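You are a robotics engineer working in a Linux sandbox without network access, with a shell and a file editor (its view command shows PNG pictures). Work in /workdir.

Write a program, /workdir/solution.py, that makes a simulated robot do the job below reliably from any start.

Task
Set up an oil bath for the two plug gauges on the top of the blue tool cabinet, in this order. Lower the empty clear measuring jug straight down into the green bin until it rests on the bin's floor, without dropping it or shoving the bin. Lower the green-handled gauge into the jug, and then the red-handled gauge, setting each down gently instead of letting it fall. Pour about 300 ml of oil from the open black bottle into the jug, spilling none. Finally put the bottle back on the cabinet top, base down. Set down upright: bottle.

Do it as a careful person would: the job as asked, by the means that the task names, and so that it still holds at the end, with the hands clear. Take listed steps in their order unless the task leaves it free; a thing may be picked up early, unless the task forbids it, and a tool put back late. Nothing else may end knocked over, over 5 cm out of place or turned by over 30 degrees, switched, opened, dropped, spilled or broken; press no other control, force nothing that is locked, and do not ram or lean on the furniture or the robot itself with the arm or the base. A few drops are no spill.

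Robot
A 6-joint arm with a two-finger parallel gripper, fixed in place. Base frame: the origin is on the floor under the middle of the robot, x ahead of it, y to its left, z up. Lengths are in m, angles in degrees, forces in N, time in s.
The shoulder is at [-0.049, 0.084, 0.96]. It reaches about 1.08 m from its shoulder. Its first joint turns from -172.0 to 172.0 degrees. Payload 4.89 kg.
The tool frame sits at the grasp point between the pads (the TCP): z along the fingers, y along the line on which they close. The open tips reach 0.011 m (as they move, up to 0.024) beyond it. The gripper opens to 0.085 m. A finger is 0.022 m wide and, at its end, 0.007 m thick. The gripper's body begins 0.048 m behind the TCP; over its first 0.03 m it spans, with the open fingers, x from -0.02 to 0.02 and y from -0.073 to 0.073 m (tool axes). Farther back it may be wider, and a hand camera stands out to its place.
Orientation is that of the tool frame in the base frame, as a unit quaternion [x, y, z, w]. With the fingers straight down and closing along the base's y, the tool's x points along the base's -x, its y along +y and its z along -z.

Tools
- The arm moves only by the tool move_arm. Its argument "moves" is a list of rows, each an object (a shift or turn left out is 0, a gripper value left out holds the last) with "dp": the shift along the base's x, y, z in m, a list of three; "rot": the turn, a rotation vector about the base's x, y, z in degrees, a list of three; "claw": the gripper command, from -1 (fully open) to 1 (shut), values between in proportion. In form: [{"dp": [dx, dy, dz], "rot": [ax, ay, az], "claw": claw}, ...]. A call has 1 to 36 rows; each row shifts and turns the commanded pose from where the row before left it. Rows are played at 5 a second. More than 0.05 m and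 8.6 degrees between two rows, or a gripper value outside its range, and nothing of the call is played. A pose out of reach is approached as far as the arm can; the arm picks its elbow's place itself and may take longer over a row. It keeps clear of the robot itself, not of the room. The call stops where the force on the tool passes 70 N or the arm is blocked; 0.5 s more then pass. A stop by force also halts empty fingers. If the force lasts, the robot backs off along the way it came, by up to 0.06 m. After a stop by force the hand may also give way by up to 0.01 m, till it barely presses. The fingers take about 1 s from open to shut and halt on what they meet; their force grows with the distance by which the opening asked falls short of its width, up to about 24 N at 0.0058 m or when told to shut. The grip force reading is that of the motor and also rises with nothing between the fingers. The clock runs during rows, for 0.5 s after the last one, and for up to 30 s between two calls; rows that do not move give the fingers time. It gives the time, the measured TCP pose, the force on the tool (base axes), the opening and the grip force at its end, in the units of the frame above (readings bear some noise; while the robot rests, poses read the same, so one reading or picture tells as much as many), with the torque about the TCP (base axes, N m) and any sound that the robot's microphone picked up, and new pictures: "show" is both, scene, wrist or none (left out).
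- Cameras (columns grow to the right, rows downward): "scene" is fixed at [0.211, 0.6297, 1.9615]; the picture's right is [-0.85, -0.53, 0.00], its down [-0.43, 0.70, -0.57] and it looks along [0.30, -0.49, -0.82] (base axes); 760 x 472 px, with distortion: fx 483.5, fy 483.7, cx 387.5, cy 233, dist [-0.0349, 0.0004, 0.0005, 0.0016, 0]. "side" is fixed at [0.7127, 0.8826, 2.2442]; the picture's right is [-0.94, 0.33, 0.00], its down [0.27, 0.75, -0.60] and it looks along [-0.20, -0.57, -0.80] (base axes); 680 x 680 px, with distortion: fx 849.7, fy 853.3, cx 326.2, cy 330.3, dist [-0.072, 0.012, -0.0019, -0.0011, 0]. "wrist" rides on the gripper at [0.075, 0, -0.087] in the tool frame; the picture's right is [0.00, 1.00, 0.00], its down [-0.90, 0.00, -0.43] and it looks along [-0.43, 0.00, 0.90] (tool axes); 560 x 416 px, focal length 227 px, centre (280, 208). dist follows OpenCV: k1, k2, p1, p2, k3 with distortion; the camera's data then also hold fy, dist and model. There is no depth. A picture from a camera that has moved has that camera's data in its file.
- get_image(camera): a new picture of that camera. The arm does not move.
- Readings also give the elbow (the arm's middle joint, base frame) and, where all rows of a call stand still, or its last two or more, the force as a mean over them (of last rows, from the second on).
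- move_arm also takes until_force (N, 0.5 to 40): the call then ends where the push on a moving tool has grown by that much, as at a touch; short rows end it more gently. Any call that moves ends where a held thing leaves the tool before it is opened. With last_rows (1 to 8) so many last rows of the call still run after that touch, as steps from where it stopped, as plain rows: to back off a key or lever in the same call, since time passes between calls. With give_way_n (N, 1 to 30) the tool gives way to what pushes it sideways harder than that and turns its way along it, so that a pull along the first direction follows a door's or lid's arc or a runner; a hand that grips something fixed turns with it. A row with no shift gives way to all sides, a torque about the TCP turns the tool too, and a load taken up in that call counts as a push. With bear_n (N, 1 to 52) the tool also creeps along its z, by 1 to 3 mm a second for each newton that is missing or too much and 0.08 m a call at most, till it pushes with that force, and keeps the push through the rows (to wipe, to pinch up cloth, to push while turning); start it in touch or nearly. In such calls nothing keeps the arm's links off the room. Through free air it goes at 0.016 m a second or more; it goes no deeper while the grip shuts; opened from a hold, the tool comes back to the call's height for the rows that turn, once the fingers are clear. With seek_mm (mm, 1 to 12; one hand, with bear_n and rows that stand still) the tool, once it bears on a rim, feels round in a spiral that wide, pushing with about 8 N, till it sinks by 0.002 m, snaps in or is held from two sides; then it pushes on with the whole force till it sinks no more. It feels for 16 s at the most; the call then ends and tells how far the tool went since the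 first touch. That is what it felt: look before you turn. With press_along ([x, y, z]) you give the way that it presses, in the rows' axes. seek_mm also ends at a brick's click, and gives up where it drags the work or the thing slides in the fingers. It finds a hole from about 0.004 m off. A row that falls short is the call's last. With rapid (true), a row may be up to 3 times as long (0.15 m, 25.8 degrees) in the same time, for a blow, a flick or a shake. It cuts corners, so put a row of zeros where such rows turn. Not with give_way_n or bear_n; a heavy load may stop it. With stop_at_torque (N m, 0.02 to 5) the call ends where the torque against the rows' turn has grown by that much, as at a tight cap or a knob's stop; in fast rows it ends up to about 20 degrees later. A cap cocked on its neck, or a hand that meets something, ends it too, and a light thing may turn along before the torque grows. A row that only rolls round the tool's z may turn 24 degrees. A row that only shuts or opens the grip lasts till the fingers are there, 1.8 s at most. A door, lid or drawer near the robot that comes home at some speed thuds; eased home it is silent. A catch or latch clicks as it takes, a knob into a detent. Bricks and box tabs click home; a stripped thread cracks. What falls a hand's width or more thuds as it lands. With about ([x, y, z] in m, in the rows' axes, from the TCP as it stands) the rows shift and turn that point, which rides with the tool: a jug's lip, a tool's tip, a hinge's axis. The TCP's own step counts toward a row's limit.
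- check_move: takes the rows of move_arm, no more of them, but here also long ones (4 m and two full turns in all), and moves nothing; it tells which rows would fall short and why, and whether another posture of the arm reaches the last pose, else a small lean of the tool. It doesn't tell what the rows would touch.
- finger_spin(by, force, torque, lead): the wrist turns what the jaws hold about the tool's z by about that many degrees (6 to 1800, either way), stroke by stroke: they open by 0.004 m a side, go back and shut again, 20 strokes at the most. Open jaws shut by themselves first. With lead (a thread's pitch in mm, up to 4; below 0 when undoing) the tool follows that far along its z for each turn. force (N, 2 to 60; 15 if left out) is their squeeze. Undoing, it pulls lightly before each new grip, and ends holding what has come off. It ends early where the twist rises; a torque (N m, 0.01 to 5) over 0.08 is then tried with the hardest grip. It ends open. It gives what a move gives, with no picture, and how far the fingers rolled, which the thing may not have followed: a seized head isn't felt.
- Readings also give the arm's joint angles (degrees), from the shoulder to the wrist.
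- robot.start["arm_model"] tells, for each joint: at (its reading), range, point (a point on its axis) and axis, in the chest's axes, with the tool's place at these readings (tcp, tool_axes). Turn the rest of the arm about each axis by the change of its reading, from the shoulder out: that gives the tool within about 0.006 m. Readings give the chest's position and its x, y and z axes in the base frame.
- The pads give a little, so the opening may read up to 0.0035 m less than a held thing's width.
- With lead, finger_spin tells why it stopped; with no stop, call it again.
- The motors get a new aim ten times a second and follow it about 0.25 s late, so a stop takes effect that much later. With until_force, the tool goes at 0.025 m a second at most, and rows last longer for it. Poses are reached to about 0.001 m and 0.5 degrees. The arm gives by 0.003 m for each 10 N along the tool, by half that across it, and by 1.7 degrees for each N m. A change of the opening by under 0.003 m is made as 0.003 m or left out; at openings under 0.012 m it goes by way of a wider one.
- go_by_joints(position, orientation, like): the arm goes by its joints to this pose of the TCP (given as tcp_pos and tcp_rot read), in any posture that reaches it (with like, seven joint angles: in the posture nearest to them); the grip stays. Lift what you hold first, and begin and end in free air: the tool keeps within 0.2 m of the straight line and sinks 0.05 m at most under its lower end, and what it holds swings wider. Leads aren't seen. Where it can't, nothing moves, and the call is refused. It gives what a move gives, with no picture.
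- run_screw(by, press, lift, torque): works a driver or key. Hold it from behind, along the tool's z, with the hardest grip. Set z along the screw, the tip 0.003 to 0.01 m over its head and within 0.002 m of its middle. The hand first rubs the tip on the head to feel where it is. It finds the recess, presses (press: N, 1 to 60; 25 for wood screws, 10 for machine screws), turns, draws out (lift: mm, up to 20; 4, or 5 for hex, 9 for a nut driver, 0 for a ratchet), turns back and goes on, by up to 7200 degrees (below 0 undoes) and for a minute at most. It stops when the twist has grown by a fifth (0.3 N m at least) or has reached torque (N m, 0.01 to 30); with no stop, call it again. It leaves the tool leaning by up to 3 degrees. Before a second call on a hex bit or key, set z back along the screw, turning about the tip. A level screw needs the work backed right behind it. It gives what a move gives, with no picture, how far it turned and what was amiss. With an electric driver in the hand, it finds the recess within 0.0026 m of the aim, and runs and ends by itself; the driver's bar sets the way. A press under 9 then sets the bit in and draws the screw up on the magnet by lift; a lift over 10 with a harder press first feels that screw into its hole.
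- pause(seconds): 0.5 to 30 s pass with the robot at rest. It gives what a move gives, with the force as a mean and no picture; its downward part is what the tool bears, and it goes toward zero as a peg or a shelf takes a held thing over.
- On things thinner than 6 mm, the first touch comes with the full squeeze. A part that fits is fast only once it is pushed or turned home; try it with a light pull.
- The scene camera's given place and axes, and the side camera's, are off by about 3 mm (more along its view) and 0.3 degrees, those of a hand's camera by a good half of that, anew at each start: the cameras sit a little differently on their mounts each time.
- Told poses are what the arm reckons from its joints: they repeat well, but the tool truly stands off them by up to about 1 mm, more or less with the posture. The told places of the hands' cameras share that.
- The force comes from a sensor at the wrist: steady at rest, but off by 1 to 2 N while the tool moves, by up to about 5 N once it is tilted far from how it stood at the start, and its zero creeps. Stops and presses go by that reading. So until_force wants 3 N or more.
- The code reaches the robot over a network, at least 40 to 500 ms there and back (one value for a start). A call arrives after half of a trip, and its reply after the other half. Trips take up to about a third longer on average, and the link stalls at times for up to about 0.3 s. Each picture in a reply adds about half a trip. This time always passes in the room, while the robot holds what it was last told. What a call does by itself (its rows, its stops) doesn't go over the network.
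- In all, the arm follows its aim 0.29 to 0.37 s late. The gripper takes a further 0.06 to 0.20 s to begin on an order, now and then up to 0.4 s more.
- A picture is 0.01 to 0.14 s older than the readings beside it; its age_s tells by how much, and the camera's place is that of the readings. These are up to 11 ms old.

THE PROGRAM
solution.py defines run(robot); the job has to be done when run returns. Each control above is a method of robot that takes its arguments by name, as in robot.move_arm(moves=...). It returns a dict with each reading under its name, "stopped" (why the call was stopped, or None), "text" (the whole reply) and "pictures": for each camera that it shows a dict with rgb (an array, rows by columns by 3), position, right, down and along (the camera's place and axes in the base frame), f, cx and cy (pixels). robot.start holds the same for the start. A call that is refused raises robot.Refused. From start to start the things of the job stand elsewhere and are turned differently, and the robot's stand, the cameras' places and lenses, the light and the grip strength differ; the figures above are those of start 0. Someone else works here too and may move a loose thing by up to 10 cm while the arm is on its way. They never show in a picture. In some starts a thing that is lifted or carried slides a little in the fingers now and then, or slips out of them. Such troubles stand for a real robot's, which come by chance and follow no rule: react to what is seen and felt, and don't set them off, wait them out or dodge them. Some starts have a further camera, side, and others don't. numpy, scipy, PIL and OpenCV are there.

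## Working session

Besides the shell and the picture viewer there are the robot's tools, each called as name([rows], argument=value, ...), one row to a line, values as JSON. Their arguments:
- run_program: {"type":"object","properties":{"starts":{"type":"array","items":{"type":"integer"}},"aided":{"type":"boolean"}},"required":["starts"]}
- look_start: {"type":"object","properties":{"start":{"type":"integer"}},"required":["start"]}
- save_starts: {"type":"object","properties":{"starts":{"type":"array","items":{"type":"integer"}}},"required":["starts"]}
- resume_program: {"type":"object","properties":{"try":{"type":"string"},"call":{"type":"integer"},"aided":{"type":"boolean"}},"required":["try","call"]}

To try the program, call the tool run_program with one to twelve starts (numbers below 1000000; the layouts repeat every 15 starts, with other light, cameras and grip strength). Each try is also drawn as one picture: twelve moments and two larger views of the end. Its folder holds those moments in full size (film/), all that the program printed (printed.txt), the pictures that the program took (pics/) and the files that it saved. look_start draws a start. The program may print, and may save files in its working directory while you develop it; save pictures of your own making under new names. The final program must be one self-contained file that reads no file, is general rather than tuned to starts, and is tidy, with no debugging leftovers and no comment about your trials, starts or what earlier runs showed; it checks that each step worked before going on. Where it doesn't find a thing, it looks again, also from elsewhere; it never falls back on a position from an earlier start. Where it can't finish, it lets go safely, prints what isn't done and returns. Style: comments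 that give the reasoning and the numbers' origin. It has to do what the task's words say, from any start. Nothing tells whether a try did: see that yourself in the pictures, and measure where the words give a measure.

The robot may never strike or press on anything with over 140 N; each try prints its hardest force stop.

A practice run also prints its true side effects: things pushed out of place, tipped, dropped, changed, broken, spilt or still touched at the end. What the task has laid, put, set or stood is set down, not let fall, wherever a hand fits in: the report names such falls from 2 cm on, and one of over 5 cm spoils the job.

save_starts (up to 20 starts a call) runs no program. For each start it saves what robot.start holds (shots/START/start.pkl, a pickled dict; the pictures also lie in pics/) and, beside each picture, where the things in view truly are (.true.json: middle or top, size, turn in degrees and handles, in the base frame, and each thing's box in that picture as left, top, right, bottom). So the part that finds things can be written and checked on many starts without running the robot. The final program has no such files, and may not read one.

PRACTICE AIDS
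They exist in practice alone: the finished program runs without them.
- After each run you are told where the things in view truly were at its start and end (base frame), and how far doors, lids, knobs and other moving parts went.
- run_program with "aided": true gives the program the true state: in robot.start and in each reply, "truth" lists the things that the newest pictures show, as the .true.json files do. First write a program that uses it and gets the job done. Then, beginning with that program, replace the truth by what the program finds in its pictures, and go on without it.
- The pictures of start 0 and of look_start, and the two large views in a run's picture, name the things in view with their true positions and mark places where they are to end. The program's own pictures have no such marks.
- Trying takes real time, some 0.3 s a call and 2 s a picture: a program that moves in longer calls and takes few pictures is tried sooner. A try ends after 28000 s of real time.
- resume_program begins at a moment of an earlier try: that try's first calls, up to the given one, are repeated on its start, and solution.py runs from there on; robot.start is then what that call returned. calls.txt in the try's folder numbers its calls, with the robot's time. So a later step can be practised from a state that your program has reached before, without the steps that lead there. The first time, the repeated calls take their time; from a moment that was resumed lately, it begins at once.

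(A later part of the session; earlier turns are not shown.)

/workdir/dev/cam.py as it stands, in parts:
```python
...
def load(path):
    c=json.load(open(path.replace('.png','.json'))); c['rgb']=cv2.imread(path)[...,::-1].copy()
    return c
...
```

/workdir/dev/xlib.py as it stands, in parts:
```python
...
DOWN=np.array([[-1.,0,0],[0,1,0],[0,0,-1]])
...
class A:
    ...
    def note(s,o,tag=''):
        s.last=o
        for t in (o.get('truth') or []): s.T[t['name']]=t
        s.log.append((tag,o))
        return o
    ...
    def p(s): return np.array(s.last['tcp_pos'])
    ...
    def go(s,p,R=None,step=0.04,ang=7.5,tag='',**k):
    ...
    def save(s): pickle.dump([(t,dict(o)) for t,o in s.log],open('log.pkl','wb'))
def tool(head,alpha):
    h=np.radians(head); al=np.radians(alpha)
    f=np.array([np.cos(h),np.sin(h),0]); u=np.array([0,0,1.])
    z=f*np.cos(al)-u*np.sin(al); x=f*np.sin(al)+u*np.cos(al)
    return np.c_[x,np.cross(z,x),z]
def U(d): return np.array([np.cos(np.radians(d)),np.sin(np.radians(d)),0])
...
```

save_starts(starts=[35,36,37,38,39,40,41,42,43,44,45,46,47,48,49,50,51,52,53,54])

```text
shots/35: start.pkl, pics/000_scene.true.json, pics/000_wrist.true.json, pics/000_side.true.json
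shots/36: start.pkl, pics/000_scene.true.json, pics/000_wrist.true.json, pics/000_side.true.json
shots/37: start.pkl, pics/000_scene.true.json, pics/000_wrist.true.json, pics/000_side.true.json
shots/38: start.pkl, pics/000_scene.true.json, pics/000_wrist.true.json, pics/000_side.true.json
shots/39: start.pkl, pics/000_scene.true.json, pics/000_wrist.true.json, pics/000_side.true.json
shots/40: start.pkl, pics/000_scene.true.json, pics/000_wrist.true.json, pics/000_side.true.json
shots/41: start.pkl, pics/000_scene.true.json, pics/000_wrist.true.json, pics/000_side.true.json
shots/42: start.pkl, pics/000_scene.true.json, pics/000_wrist.true.json, pics/000_side.true.json
shots/43: start.pkl, pics/000_scene.true.json, pics/000_wrist.true.json, pics/000_side.true.json
shots/44: start.pkl, pics/000_scene.true.json, pics/000_wrist.true.json, pics/000_side.true.json
shots/45: start.pkl, pics/000_scene.true.json, pics/000_wrist.true.json, pics/000_side.true.json
shots/46: start.pkl, pics/000_scene.true.json, pics/000_wrist.true.json, pics/000_side.true.json
shots/47: start.pkl, pics/000_scene.true.json, pics/000_wrist.true.json, pics/000_side.true.json
shots/48: start.pkl, pics/000_scene.true.json, pics/000_wrist.true.json, pics/000_side.true.json
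shots/49: start.pkl, pics/000_scene.true.json, pics/000_wrist.true.json, pics/000_side.true.json
shots/50: start.pkl, pics/000_scene.true.json, pics/000_wrist.true.json, pics/000_side.true.json
shots/51: start.pkl, pics/000_scene.true.json, pics/000_wrist.true.json, pics/000_side.true.json
shots/52: start.pkl, pics/000_scene.true.json, pics/000_wrist.true.json, pics/000_side.true.json
shots/53: start.pkl, pics/000_scene.true.json, pics/000_wrist.true.json, pics/000_side.true.json
shots/54: start.pkl, pics/000_scene.true.json, pics/000_wrist.true.json, pics/000_side.true.json
```

```bash
cd /workdir
python3 - <<'E'
import pickle,json
for s in range(15,55):
    d=pickle.load(open(f'shots/{s}/start.pkl','rb')); d0=pickle.load(open(f'shots/{s%15}/start.pkl','rb'))
    g=lambda s:{t['name']:(t.get('centre') or t.get('top'),t['yaw']) for t in json.load(open(f'shots/{s}/pics/000_scene.true.json'))['things']}
    a,b=g(s),g(s%15)
    print(s,list(d['pictures']),all(a[k]==b[k] for k in a if k in b),d['pictures']['scene']['position'],d['pictures']['wrist']['f'],d['tcp_pos']==d0['tcp_pos']) if s<24 or len(d['pictures'])<3 else 0
E
```

```text
15 ['scene', 'wrist', 'side'] True [0.6651 1.2322 1.8364] 227.4 False
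16 ['scene', 'wrist', 'side'] True [0.3672 0.7353 1.8868] 227.4 False
17 ['scene', 'wrist', 'side'] True [0.4478 0.9733 2.1102] 227.4 False
18 ['scene', 'wrist', 'side'] True [0.404  0.7655 1.8247] 227.4 False
19 ['scene', 'wrist', 'side'] True [0.7172 0.6629 1.9605] 227.4 False
20 ['scene', 'wrist', 'side'] True [0.3165 0.7398 1.7774] 227.4 False
21 ['scene', 'wrist', 'side'] True [0.4988 0.8839 2.146 ] 227.4 False
22 ['scene', 'wrist', 'side'] True [0.0242 0.8532 2.0836] 227.4 False
23 ['scene', 'wrist', 'side'] True [0.7053 0.5876 1.904 ] 227.4 False
32 ['scene', 'wrist'] True [0.6491 0.0952 2.1342] 227.4 False
```

```bash
cd /workdir; cat > dev/x6.py <<'E'
def run(robot):
    a=A(robot); T=a.T
    c=T['tool cabinet top']; C=np.array(c['top']); cy=c['yaw']+90
    def W(x,y,z): return C+x*U(cy)+y*U(cy+90)+z*Z
    def shot(p,R,tag,show='wrist'):
        rows=a.rows(p,R)+[{}]
        o=a.note(robot.move_arm(moves=rows,show=show),tag); print(tag,np.round((a.p-p)*1000))
    def camat(pc,R): return pc-R@np.array([0.075,0,-0.087])
    R=tool(cy+180,98)
    a.go([a.p[0],a.p[1],1.35],DOWN)
    for y in (0.18,0,-0.16): shot(W(-0.14,y,0.39),R,'survey','both' if y==0.18 else 'wrist')
    R=tool(cy+180,95)
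    b=np.array(T['parts bin']['centre']); b[2]=0.96
    shot(camat(b+0.40*Z-0.06*U(cy),R),R,'bin')
    b=np.array(T['motor oil bottle']['centre']); b[2]=0.96
    shot(camat(b+0.41*Z-0.03*U(cy),R),R,'bottle')
    shot(camat(b+0.41*Z-0.05*U(cy)+0.1*U(cy+90),R),R,'bottle')
    j=T['measuring jug']; b=np.array(j['centre'])-0.015*U(j['yaw']); b[2]=0.96
    shot(camat(b+0.37*Z-0.04*U(cy),R),R,'jug')
    R=tool(cy+180,105)
    a.go(W(-0.05,0.15,0.3),R)
    for k in ('green','red'):
        b=np.array(T[k+' plug gauge']['centre']); b[2]=0.96
        if (b-C)@U(cy)>0.16: b-=0.02*U(cy)
        shot(b+0.16*Z,R,k)
    a.save()
E
cat dev/xlib.py dev/x6.py > solution.py
```

```text
(no output)
```

run_program(starts=[0,2,4,5,6,7,8,9,10,11,12,13], aided=true)

```text
start 0: the program ran to its end; ended at 24 s after 11 calls; force stops 0; side effects: none; picture: runs/009_start0/film.png
truly, at the start (base frame, m): measuring jug middle [0.484, 0.28, 1.032], turned -90.0 degrees; parts bin middle [0.555, -0.091, 1.022], turned -178.0 degrees; green plug gauge middle [0.681, 0.345, 1.008], turned 97.0 degrees; red plug gauge middle [0.767, 0.294, 1.008], turned 8.0 degrees; motor oil bottle middle [0.498, 0.104, 1.071], turned 157.0 degrees; tool cabinet top top [0.618, 0.12, 0.96], turned -90.0 degrees
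truly, at the end (base frame, m): measuring jug middle [0.484, 0.28, 1.032], turned -90.0 degrees; parts bin middle [0.555, -0.091, 1.022], turned -178.0 degrees; green plug gauge middle [0.681, 0.345, 1.008], turned 97.0 degrees; red plug gauge middle [0.767, 0.294, 1.008], turned 8.0 degrees; motor oil bottle middle [0.498, 0.104, 1.071], turned 157.0 degrees; tool cabinet top top [0.618, 0.12, 0.96], turned -90.0 degrees; rubber stamp middle [0.68, 0.275, 0.999], turned -90.0 degrees; ink pad middle [0.68, 0.135, 0.968], turned -90.0 degrees; lid middle [0.78, 0.075, 0.971], turned -90.0 degrees; top tool cabinet drawer middle [0.516, 0.12, 0.863], slid to 0.0 (shut 0.0, open 0.375)
truly, parts that move: top tool cabinet drawer slides from 0 (shut) to 375 (open) mm: 0 at the start, 0 to 0 on the way, 0 at the end
 t 1.1 err mm [-0.2 -0.1 -0.4] deg [ 0.1 -0.1  0. ] q [52.3, -11.7, 0.0, 68.4, 56.8, 90.0, 52.3] F [-0.3, -0.1, -0.2]
survey [1. 0. 1.]
survey [-1. -0.  0.]
survey [-0.  0. -0.]
bin [ 1. -0. -0.]
bottle [-0.  0.  1.]
bottle [ 0. -1. -1.]
jug [-0.  0. -0.]
 t 19.6 err mm [ 0.2 -0.4 -0.1] deg [ 0.1  0.2 -0.1] q [16.2, 3.3, 0.0, 74.2, 91.8, 94.1, 15.8] F [0.6, -0.8, 0.9]
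green [-0.  0. -0.]
red [ 1. -0.  1.]

start 2: the program ran to its end; ended at 20 s after 11 calls; force stops 0; side effects: none; picture: runs/009_start2/film.png
truly, at the start (base frame, m): measuring jug middle [0.531, 0.264, 1.032], turned 99.0 degrees; parts bin middle [0.651, -0.133, 1.022], turned 98.0 degrees; green plug gauge middle [0.804, 0.262, 1.008], turned 69.0 degrees; red plug gauge middle [0.853, 0.323, 1.008], turned 64.0 degrees; motor oil bottle middle [0.555, 0.09, 1.071], turned 134.0 degrees; tool cabinet top top [0.668, 0.07, 0.96], turned -90.0 degrees
truly, at the end (base frame, m): measuring jug middle [0.531, 0.264, 1.032], turned 99.0 degrees; parts bin middle [0.651, -0.133, 1.022], turned 98.0 degrees; green plug gauge middle [0.804, 0.262, 1.008], turned 69.0 degrees; red plug gauge middle [0.853, 0.323, 1.008], turned 64.0 degrees; motor oil bottle middle [0.555, 0.09, 1.071], turned 134.0 degrees; tool cabinet top top [0.668, 0.07, 0.96], turned -90.0 degrees; rubber stamp middle [0.73, 0.212, 0.999], turned -90.0 degrees; ink pad middle [0.73, 0.072, 0.968], turned -90.0 degrees; lid middle [0.83, 0.012, 0.971], turned -90.0 degrees; top tool cabinet drawer middle [0.566, 0.07, 0.863], slid to 0.0 (shut 0.0, open 0.375)
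truly, parts that move: top tool cabinet drawer slides from 0 (shut) to 375 (open) mm: 0 at the start, 0 to 0 on the way, 0 at the end
 t 1.0 err mm [-0.7  0.3 -0.2] deg [ 0.  -0.1  0. ] q [7.3, -15.8, 0.0, 71.2, 55.5, 90.0, 7.3] F [0.2, 0.0, -0.4]
survey [ 1. -0. -1.]
survey [-1. -0.  0.]
survey [ 0. -0.  0.]
bin [ 1.  1. -1.]
bottle [-0.  0.  0.]
bottle [-0.  1.  1.]
jug [-0.  0.  0.]
 t 15.7 err mm [ 0.1 -1.1 -0.2] deg [ 0.1  0.3 -0.1] q [9.5, 6.3, 0.0, 70.9, 91.8, 92.3, 9.2] F [0.2, -0.3, -1.2]
green [ 0.  1. -0.]
red [0. 0. 0.]

start 4: the program ran to its end; ended at 22 s after 11 calls; force stops 0; side effects: none; picture: runs/009_start4/film.png
truly, at the start (base frame, m): measuring jug middle [0.474, 0.375, 1.032], turned 110.0 degrees; parts bin middle [0.65, -0.129, 1.022], turned 84.0 degrees; green plug gauge middle [0.804, 0.239, 1.008], turned 3.0 degrees; red plug gauge middle [0.789, 0.37, 1.008], turned -128.0 degrees; motor oil bottle middle [0.471, 0.182, 1.071], turned 13.0 degrees; tool cabinet top top [0.618, 0.12, 0.96], turned -90.0 degrees; box of panel pins middle [0.462, -0.441, 1.398], turned -85.0 degrees
truly, at the end (base frame, m): measuring jug middle [0.474, 0.375, 1.032], turned 110.0 degrees; parts bin middle [0.65, -0.129, 1.022], turned 84.0 degrees; green plug gauge middle [0.804, 0.239, 1.008], turned 3.0 degrees; red plug gauge middle [0.789, 0.37, 1.008], turned -128.0 degrees; motor oil bottle middle [0.471, 0.182, 1.071], turned 13.0 degrees; tool cabinet top top [0.618, 0.12, 0.96], turned -90.0 degrees; rubber stamp middle [0.658, 0.3, 0.999], turned -90.0 degrees; ink pad middle [0.658, 0.16, 0.968], turned -90.0 degrees; lid middle [0.758, 0.1, 0.971], turned -90.0 degrees; top tool cabinet drawer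 middle [0.516, 0.12, 0.863], slid to 0.0 (shut 0.0, open 0.375)
truly, parts that move: top tool cabinet drawer slides from 0 (shut) to 375 (open) mm: 0 at the start, 0 to 0 on the way, 0 at the end
 t 1.0 err mm [ 0.1  0.1 -0.4] deg [ 0.  -0.1 -0.1] q [-34.3, -16.6, 0.0, 71.7, 55.2, 90.0, -34.2] F [-0.7, -0.1, -0.1]
survey [-0.  0.  0.]
survey [ 0. -0. -0.]
survey [-0. -0. -1.]
bin [-0. -1. -0.]
bottle [0. 0. 0.]
bottle [ 1.  0. -0.]
jug [-0. -0.  0.]
 t 18.0 err mm [0.1 0.  0. ] deg [-0.  -0.1  0. ] q [16.3, 3.2, 0.0, 74.4, 92.0, 94.1, 15.8] F [0.8, 0.2, -0.1]
green [-1.  1. -0.]
red [-0. -0. -0.]

start 5: the program ran to its end; ended at 23 s after 11 calls; force stops 0; side effects: none; picture: runs/009_start5/film.png
truly, at the start (base frame, m): measuring jug middle [0.505, 0.269, 1.032], turned 116.0 degrees; parts bin middle [0.587, -0.197, 1.022], turned -83.0 degrees; green plug gauge middle [0.786, 0.26, 1.008], turned 108.0 degrees; red plug gauge middle [0.763, 0.202, 1.008], turned 159.0 degrees; motor oil bottle middle [0.464, 0.091, 1.071], turned -161.0 degrees; tool cabinet top top [0.618, 0.02, 0.96], turned -90.0 degrees; box of panel pins middle [0.462, -0.541, 1.398], turned -85.0 degrees
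truly, at the end (base frame, m): measuring jug middle [0.505, 0.269, 1.032], turned 116.0 degrees; parts bin middle [0.587, -0.197, 1.022], turned -83.0 degrees; green plug gauge middle [0.786, 0.26, 1.008], turned 108.0 degrees; red plug gauge middle [0.763, 0.202, 1.008], turned 159.0 degrees; motor oil bottle middle [0.464, 0.091, 1.071], turned -161.0 degrees; tool cabinet top top [0.618, 0.02, 0.96], turned -90.0 degrees; rubber stamp middle [0.68, 0.229, 0.999], turned -90.0 degrees; ink pad middle [0.68, 0.089, 0.968], turned -90.0 degrees; lid middle [0.78, 0.029, 0.971], turned -90.0 degrees; top tool cabinet drawer middle [0.516, 0.02, 0.863], slid to 0.0 (shut 0.0, open 0.375)
truly, parts that move: top tool cabinet drawer slides from 0 (shut) to 375 (open) mm: 0 at the start, 0 to 0 on the way, 0 at the end
 t 1.0 err mm [0.1 0.1 0.5] deg [0. 0. 0.] q [-58.6, -15.4, 0.0, 70.8, 55.4, 90.1, -58.5] F [0.3, -0.2, 0.3]
survey [-1. -0. -0.]
survey [ 0. -0.  0.]
survey [0. 0. 0.]
bin [ 1.  1. -1.]
bottle [-1. -1.  1.]
bottle [ 1.  0. -0.]
jug [ 0. -0. -0.]
 t 18.3 err mm [-0.2  0.4  0.1] deg [ 0.2  0.1 -0.3] q [4.6, -3.0, 0.0, 80.7, 92.7, 91.2, 4.8] F [0.6, 1.4, 0.0]
green [ 0.  0. -0.]
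red [-0. -0.  0.]

start 6: the program ran to its end; ended at 22 s after 11 calls; force stops 0; side effects: none; picture: runs/009_start6/film.png
truly, at the start (base frame, m): measuring jug middle [0.496, 0.264, 1.032], turned -175.0 degrees; parts bin middle [0.687, -0.19, 1.022], turned 118.0 degrees; green plug gauge middle [0.803, 0.188, 1.008], turned 131.0 degrees; red plug gauge middle [0.76, 0.083, 1.008], turned 53.0 degrees; motor oil bottle middle [0.468, -0.089, 1.071], turned -41.0 degrees; tool cabinet top top [0.618, 0.02, 0.96], turned -90.0 degrees; box of panel pins middle [0.462, -0.541, 1.398], turned -85.0 degrees
truly, at the end (base frame, m): measuring jug middle [0.496, 0.264, 1.032], turned -175.0 degrees; parts bin middle [0.687, -0.19, 1.022], turned 118.0 degrees; green plug gauge middle [0.803, 0.188, 1.008], turned 131.0 degrees; red plug gauge middle [0.76, 0.083, 1.008], turned 53.0 degrees; motor oil bottle middle [0.468, -0.089, 1.071], turned -41.0 degrees; tool cabinet top top [0.618, 0.02, 0.96], turned -90.0 degrees; lid middle [0.723, 0.0, 0.971], turned -90.0 degrees; ink pad middle [0.623, 0.06, 0.968], turned -90.0 degrees; rubber stamp middle [0.623, 0.2, 0.999], turned -90.0 degrees; top tool cabinet drawer middle [0.516, 0.02, 0.863], slid to 0.0 (shut 0.0, open 0.375); second tool cabinet drawer middle [0.516, 0.02, 0.755], slid to 0.0 (shut 0.0, open 0.375)
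truly, parts that move: top tool cabinet drawer slides from 0 (shut) to 375 (open) mm: 0 at the start, 0 to 0 on the way, 0 at the end; second tool cabinet drawer slides from 0 (shut) to 375 (open) mm: 0 at the start, 0 to 0 on the way, 0 at the end
 t 0.9 err mm [ 0.1 -0.3 -0.6] deg [-0.1  0.   0. ] q [-45.5, -16.3, 0.0, 71.5, 55.3, 90.0, -45.5] F [0.3, 0.1, 0.0]
survey [-0.  1.  1.]
survey [-0. -1.  1.]
survey [-0.  0.  0.]
bin [ 0.  0. -1.]
bottle [-0. -0.  1.]
bottle [0. 0. 0.]
jug [-1.  0.  1.]
 t 17.6 err mm [-0.1 -0.9  0.2] deg [ 0.2  0.1 -0.1] q [4.4, -3.0, 0.0, 80.6, 92.5, 91.0, 4.4] F [0.6, 0.6, -0.9]
green [ 0.  0. -1.]
red [-1.  0.  1.]

start 7: the program ran to its end; ended at 19 s after 11 calls; force stops 0; side effects: none; picture: runs/009_start7/film.png
truly, at the start (base frame, m): measuring jug middle [0.505, 0.328, 1.032], turned 155.0 degrees; parts bin middle [0.587, -0.133, 1.022], turned -88.0 degrees; green plug gauge middle [0.732, 0.171, 1.008], turned -43.0 degrees; red plug gauge middle [0.716, 0.31, 1.008], turned -171.0 degrees; motor oil bottle middle [0.491, 0.047, 1.071], turned 143.0 degrees; tool cabinet top top [0.618, 0.07, 0.96], turned -90.0 degrees
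truly, at the end (base frame, m): measuring jug middle [0.505, 0.328, 1.032], turned 155.0 degrees; parts bin middle [0.587, -0.133, 1.022], turned -88.0 degrees; green plug gauge middle [0.732, 0.171, 1.008], turned -43.0 degrees; red plug gauge middle [0.716, 0.31, 1.008], turned -171.0 degrees; motor oil bottle middle [0.491, 0.047, 1.071], turned 143.0 degrees; tool cabinet top top [0.618, 0.07, 0.96], turned -90.0 degrees; rubber stamp middle [0.68, 0.217, 0.999], turned -90.0 degrees; ink pad middle [0.68, 0.077, 0.968], turned -90.0 degrees; lid middle [0.78, 0.017, 0.971], turned -90.0 degrees; top tool cabinet drawer middle [0.516, 0.07, 0.863], slid to 0.0 (shut 0.0, open 0.375)
truly, parts that move: top tool cabinet drawer slides from 0 (shut) to 375 (open) mm: 0 at the start, 0 to 0 on the way, 0 at the end; second tool cabinet drawer slides from 0 (shut) to 375 (open) mm: 0 at the start, 0 to 0 on the way, 0 at the end
 t 0.9 err mm [ 0.   0.1 -0.2] deg [0.1 0.1 0. ] q [-21.7, -16.6, 0.0, 71.6, 54.9, 89.9, -21.7] F [-0.2, 0.1, 0.1]
survey [ 1.  0. -0.]
survey [-0. -1.  0.]
survey [-1.  1.  0.]
bin [ 0. -0.  0.]
bottle [0. 0. 0.]
bottle [-0. -0.  0.]
jug [0. 1. 0.]
 t 15.3 err mm [-0.3 -0.8 -0.2] deg [0.1 0.1 0.1] q [10.5, -0.4, 0.0, 78.1, 92.6, 92.6, 10.0] F [-0.4, 0.1, -0.2]
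green [ 1.  0. -0.]
red [-1.  0.  0.]

start 8: the program ran to its end; ended at 23 s after 11 calls; force stops 0; side effects: none; picture: runs/009_start8/film.png
truly, at the start (base frame, m): measuring jug middle [0.577, 0.251, 1.032], turned 161.0 degrees; parts bin middle [0.581, -0.208, 1.022], turned 97.0 degrees; green plug gauge middle [0.76, 0.322, 1.008], turned 38.0 degrees; red plug gauge middle [0.795, 0.191, 1.008], turned -117.0 degrees; motor oil bottle middle [0.531, -0.041, 1.071], turned 171.0 degrees; tool cabinet top top [0.618, 0.02, 0.96], turned -90.0 degrees
truly, at the end (base frame, m): measuring jug middle [0.577, 0.251, 1.032], turned 161.0 degrees; parts bin middle [0.581, -0.208, 1.022], turned 97.0 degrees; green plug gauge middle [0.76, 0.322, 1.008], turned 38.0 degrees; red plug gauge middle [0.795, 0.191, 1.008], turned -117.0 degrees; motor oil bottle middle [0.531, -0.041, 1.071], turned 171.0 degrees; tool cabinet top top [0.618, 0.02, 0.96], turned -90.0 degrees; rubber stamp middle [0.71, 0.2, 0.999], turned -90.0 degrees; ink pad middle [0.71, 0.06, 0.968], turned -90.0 degrees; lid middle [0.81, 0.0, 0.971], turned -90.0 degrees; top tool cabinet drawer middle [0.516, 0.02, 0.863], slid to 0.0 (shut 0.0, open 0.375)
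truly, parts that move: top tool cabinet drawer slides from 0 (shut) to 375 (open) mm: 0 at the start, 0 to 0 on the way, 0 at the end
 t 1.0 err mm [-0.8  0.   0.3] deg [ 0.  -0.1  0. ] q [17.2, -15.2, 0.0, 70.7, 55.6, 90.0, 17.2] F [0.2, 0.0, -0.5]
survey [ 1. -0. -1.]
survey [-0. -0.  0.]
survey [ 1. -1.  0.]
bin [ 0.  1. -0.]
bottle [ 0. -0.  0.]
bottle [-0.  0. -0.]
jug [ 0. -0. -0.]
 t 18.2 err mm [ 0.4 -0.4 -0.4] deg [ 0.3 -0.1  0.2] q [4.4, -3.1, 0.0, 80.8, 92.8, 90.8, 4.2] F [0.7, 0.1, -1.3]
green [-1.  1. -1.]
red [ 0. -1.  1.]

start 9: the program ran to its end; ended at 22 s after 11 calls; force stops 0; side effects: none; picture: runs/009_start9/film.png
truly, at the start (base frame, m): measuring jug middle [0.535, 0.306, 1.032], turned -90.0 degrees; parts bin middle [0.693, -0.107, 1.022], turned 87.0 degrees; green plug gauge middle [0.802, 0.232, 1.008], turned 51.0 degrees; red plug gauge middle [0.773, 0.357, 1.008], turned -1.0 degrees; motor oil bottle middle [0.486, 0.159, 1.071], turned -161.0 degrees; tool cabinet top top [0.618, 0.07, 0.96], turned -90.0 degrees; box of panel pins middle [0.462, -0.491, 1.398], turned -85.0 degrees
truly, at the end (base frame, m): measuring jug middle [0.535, 0.306, 1.032], turned -90.0 degrees; parts bin middle [0.693, -0.107, 1.022], turned 87.0 degrees; green plug gauge middle [0.802, 0.232, 1.008], turned 51.0 degrees; red plug gauge middle [0.773, 0.357, 1.008], turned -1.0 degrees; motor oil bottle middle [0.486, 0.159, 1.071], turned -161.0 degrees; rubber stamp middle [0.68, 0.277, 0.999], turned -90.0 degrees; ink pad middle [0.68, 0.137, 0.968], turned -90.0 degrees; lid middle [0.78, 0.077, 0.971], turned -90.0 degrees
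truly, parts that move: top tool cabinet drawer slides from 0 (shut) to 375 (open) mm: 0 at the start, 0 to 0 on the way, 0 at the end
 t 0.9 err mm [-0.1 -0.2  0. ] deg [-0.2  0.  -0.1] q [-42.3, -16.4, 0.0, 71.6, 55.3, 90.1, -42.3] F [0.1, 0.0, -0.1]
survey [ 0. -0.  0.]
survey [-1. -0. -0.]
survey [ 1.  1. -0.]
bin [ 0.  0. -1.]
bottle [-1. -0.  0.]
bottle [1. 0. 0.]
jug [ 0. -0. -0.]
 t 17.4 err mm [ 0.8 -0.2 -0.5] deg [0.1 0.1 0. ] q [10.5, -0.2, 0.0, 78.0, 92.6, 92.6, 10.1] F [-1.6, -0.1, 0.6]
green [-0. -1.  0.]
red [0. 1. 0.]

start 10: the program ran to its end; ended at 22 s after 11 calls; force stops 0; side effects: none; picture: runs/009_start10/film.png
truly, at the start (base frame, m): measuring jug middle [0.481, 0.238, 1.032], turned -35.0 degrees; parts bin middle [0.582, -0.089, 1.022], turned -101.0 degrees; green plug gauge middle [0.8, 0.238, 1.008], turned -159.0 degrees; red plug gauge middle [0.816, 0.34, 1.008], turned -103.0 degrees; motor oil bottle middle [0.51, 0.068, 1.071], turned 0.0 degrees; tool cabinet top top [0.618, 0.07, 0.96], turned -90.0 degrees
truly, at the end (base frame, m): measuring jug middle [0.481, 0.238, 1.032], turned -35.0 degrees; parts bin middle [0.582, -0.089, 1.022], turned -101.0 degrees; green plug gauge middle [0.8, 0.238, 1.008], turned -159.0 degrees; red plug gauge middle [0.816, 0.34, 1.008], turned -103.0 degrees; motor oil bottle middle [0.51, 0.068, 1.071], turned 0.0 degrees; tool cabinet top top [0.618, 0.07, 0.96], turned -90.0 degrees; rubber stamp middle [0.68, 0.268, 0.999], turned -90.0 degrees; ink pad middle [0.68, 0.128, 0.968], turned -90.0 degrees; lid middle [0.78, 0.068, 0.971], turned -90.0 degrees
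truly, parts that move: top tool cabinet drawer slides from 0 (shut) to 375 (open) mm: 0 at the start, 0 to 0 on the way, 0 at the end
 t 1.2 err mm [-0.4  0.4 -0.7] deg [-0.1 -0.1  0. ] q [-10.0, -16.7, 0.0, 71.8, 55.3, 90.0, -9.9] F [-0.6, 0.2, 0.4]
survey [0. 0. 1.]
survey [-0. -0.  0.]
survey [-0.  0. -1.]
bin [0. 0. 0.]
bottle [-0.  0. -0.]
bottle [ 0. -0.  0.]
jug [ 1. -0. -0.]
 t 17.0 err mm [0.3 0.  0.1] deg [ 0.1  0.1 -0.2] q [10.6, -0.1, 0.0, 77.8, 92.4, 92.6, 10.6] F [-0.8, 0.2, -0.3]
green [-1.  0.  0.]
red [ 0.  1. -1.]

start 11: the program ran to its end; ended at 27 s after 11 calls; force stops 0; side effects: none; picture: runs/009_start11/film.png
truly, at the start (base frame, m): measuring jug middle [0.476, 0.281, 1.032], turned 32.0 degrees; parts bin middle [0.56, -0.129, 1.022], turned 88.0 degrees; green plug gauge middle [0.693, 0.329, 1.008], turned -49.0 degrees; red plug gauge middle [0.771, 0.201, 1.008], turned -110.0 degrees; motor oil bottle middle [0.438, 0.095, 1.071], turned 156.0 degrees; tool cabinet top top [0.568, 0.07, 0.96], turned -90.0 degrees; box of panel pins middle [0.412, -0.491, 1.398], turned -85.0 degrees
truly, at the end (base frame, m): measuring jug middle [0.476, 0.281, 1.032], turned 32.0 degrees; parts bin middle [0.56, -0.129, 1.022], turned 88.0 degrees; green plug gauge middle [0.693, 0.329, 1.008], turned -49.0 degrees; red plug gauge middle [0.771, 0.201, 1.008], turned -110.0 degrees; motor oil bottle middle [0.438, 0.095, 1.071], turned 156.0 degrees; tool cabinet top top [0.568, 0.07, 0.96], turned -90.0 degrees; rubber stamp middle [0.63, 0.219, 0.999], turned -90.0 degrees; lid middle [0.73, 0.019, 0.971], turned -90.0 degrees; ink pad middle [0.63, 0.079, 0.968], turned -90.0 degrees; top tool cabinet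 drawer middle [0.466, 0.07, 0.863], slid to 0.0 (shut 0.0, open 0.375)
truly, parts that move: top tool cabinet drawer slides from 0 (shut) to 375 (open) mm: 0 at the start, 0 to 0 on the way, 0 at the end
 t 1.1 err mm [ 0.2  0.3 -0.2] deg [-0.1  0.   0. ] q [-53.4, -15.9, 0.0, 71.2, 55.4, 90.0, -53.4] F [-0.7, 0.1, -1.3]
survey [ 0.  0. -0.]
survey [ 0. -0.  1.]
survey [-0.  0. -0.]
bin [0. 0. 0.]
bottle [-0. -0. -1.]
bottle [1. 1. 0.]
jug [-1. -0.  1.]
 t 21.6 err mm [ 0.7 -0.1 -0.3] deg [ 0.4  0.3 -0.2] q [11.6, -6.3, 0.0, 83.5, 91.8, 92.6, 11.6] F [1.1, 0.7, -0.6]
green [-0.  0. -0.]
red [-0.  0. -0.]

start 12: the program ran to its end; ended at 18 s after 11 calls; force stops 0; side effects: none; picture: runs/009_start12/film.png
truly, at the start (base frame, m): measuring jug middle [0.466, 0.281, 1.032], turned 3.0 degrees; parts bin middle [0.472, -0.13, 1.022], turned 94.0 degrees; green plug gauge middle [0.584, 0.385, 1.008], turned -71.0 degrees; red plug gauge middle [0.705, 0.366, 1.008], turned 177.0 degrees; motor oil bottle middle [0.431, 0.04, 1.071], turned 60.0 degrees; tool cabinet top top [0.568, 0.07, 0.96], turned -90.0 degrees
truly, at the end (base frame, m): measuring jug middle [0.466, 0.281, 1.032], turned 3.0 degrees; parts bin middle [0.472, -0.13, 1.022], turned 94.0 degrees; green plug gauge middle [0.584, 0.385, 1.008], turned -71.0 degrees; red plug gauge middle [0.705, 0.366, 1.008], turned 177.0 degrees; motor oil bottle middle [0.431, 0.04, 1.071], turned 60.0 degrees; tool cabinet top top [0.568, 0.07, 0.96], turned -90.0 degrees; rubber stamp middle [0.658, 0.25, 0.999], turned -90.0 degrees; ink pad middle [0.658, 0.11, 0.968], turned -90.0 degrees; lid middle [0.758, 0.05, 0.971], turned -90.0 degrees
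truly, parts that move: top tool cabinet drawer slides from 0 (shut) to 375 (open) mm: 0 at the start, 0 to 0 on the way, 0 at the end
 t 0.9 err mm [-0.4  0.1 -0.3] deg [ 0.   0.  -0.1] q [18.5, -15.0, 0.0, 70.7, 55.7, 90.0, 18.6] F [0.1, 0.6, -0.2]
survey [0. 0. 0.]
survey [-0. -0. -0.]
survey [ 0. -0. -0.]
bin [-0. -0.  1.]
bottle [1. 1. 1.]
bottle [-0. -0. -0.]
jug [0. 0. 0.]
 t 14.0 err mm [-0.1 -1.7 -0.2] deg [0.1 0.3 0.1] q [11.6, -6.3, 0.0, 83.5, 91.6, 92.8, 11.1] F [-0.9, 0.8, 0.2]
green [0. 1. 0.]
red [ 0. -0. -0.]

start 13: the program ran to its end; ended at 24 s after 11 calls; force stops 0; side effects: none; picture: runs/009_start13/film.png
truly, at the start (base frame, m): measuring jug middle [0.461, 0.307, 1.032], turned -105.0 degrees; parts bin middle [0.664, -0.069, 1.022], turned 3.0 degrees; green plug gauge middle [0.81, 0.285, 1.008], turned -135.0 degrees; red plug gauge middle [0.628, 0.333, 1.008], turned 6.0 degrees; motor oil bottle middle [0.453, 0.024, 1.071], turned 95.0 degrees; tool cabinet top top [0.618, 0.12, 0.96], turned -90.0 degrees
truly, at the end (base frame, m): measuring jug middle [0.461, 0.307, 1.032], turned -105.0 degrees; parts bin middle [0.664, -0.069, 1.022], turned 3.0 degrees; green plug gauge middle [0.81, 0.285, 1.008], turned -135.0 degrees; red plug gauge middle [0.628, 0.333, 1.008], turned 6.0 degrees; motor oil bottle middle [0.453, 0.024, 1.071], turned 95.0 degrees; tool cabinet top top [0.618, 0.12, 0.96], turned -90.0 degrees; rubber stamp middle [0.68, 0.261, 0.999], turned -90.0 degrees; ink pad middle [0.68, 0.121, 0.968], turned -90.0 degrees; lid middle [0.78, 0.061, 0.971], turned -90.0 degrees; top tool cabinet drawer middle [0.516, 0.12, 0.863], slid to 0.0 (shut 0.0, open 0.375); second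 tool cabinet drawer middle [0.516, 0.12, 0.755], slid to 0.0 (shut 0.0, open 0.375)
truly, parts that move: top tool cabinet drawer slides from 0 (shut) to 375 (open) mm: 0 at the start, 0 to 0 on the way, 0 at the end; second tool cabinet drawer slides from 0 (shut) to 375 (open) mm: 0 at the start, 0 to 0 on the way, 0 at the end
 t 1.0 err mm [ 0.   0.  -0.4] deg [-0.1 -0.1  0. ] q [-9.0, -16.5, 0.0, 71.7, 55.3, 90.1, -9.0] F [-0.1, 0.3, -0.7]
survey [-0.  1.  0.]
survey [ 0. -0. -0.]
survey [-0.  0. -0.]
bin [-0.  1. -1.]
bottle [ 0. -0.  0.]
bottle [0. 0. 0.]
jug [-0.  0.  0.]
 t 18.6 err mm [-0.2 -0.6  0.3] deg [0.1 0.2 0.1] q [16.2, 3.2, 0.0, 74.2, 91.7, 94.0, 15.6] F [-0.7, -0.2, 0.0]
green [ 0. -0. -0.]
red [-1.  0.  0.]
```

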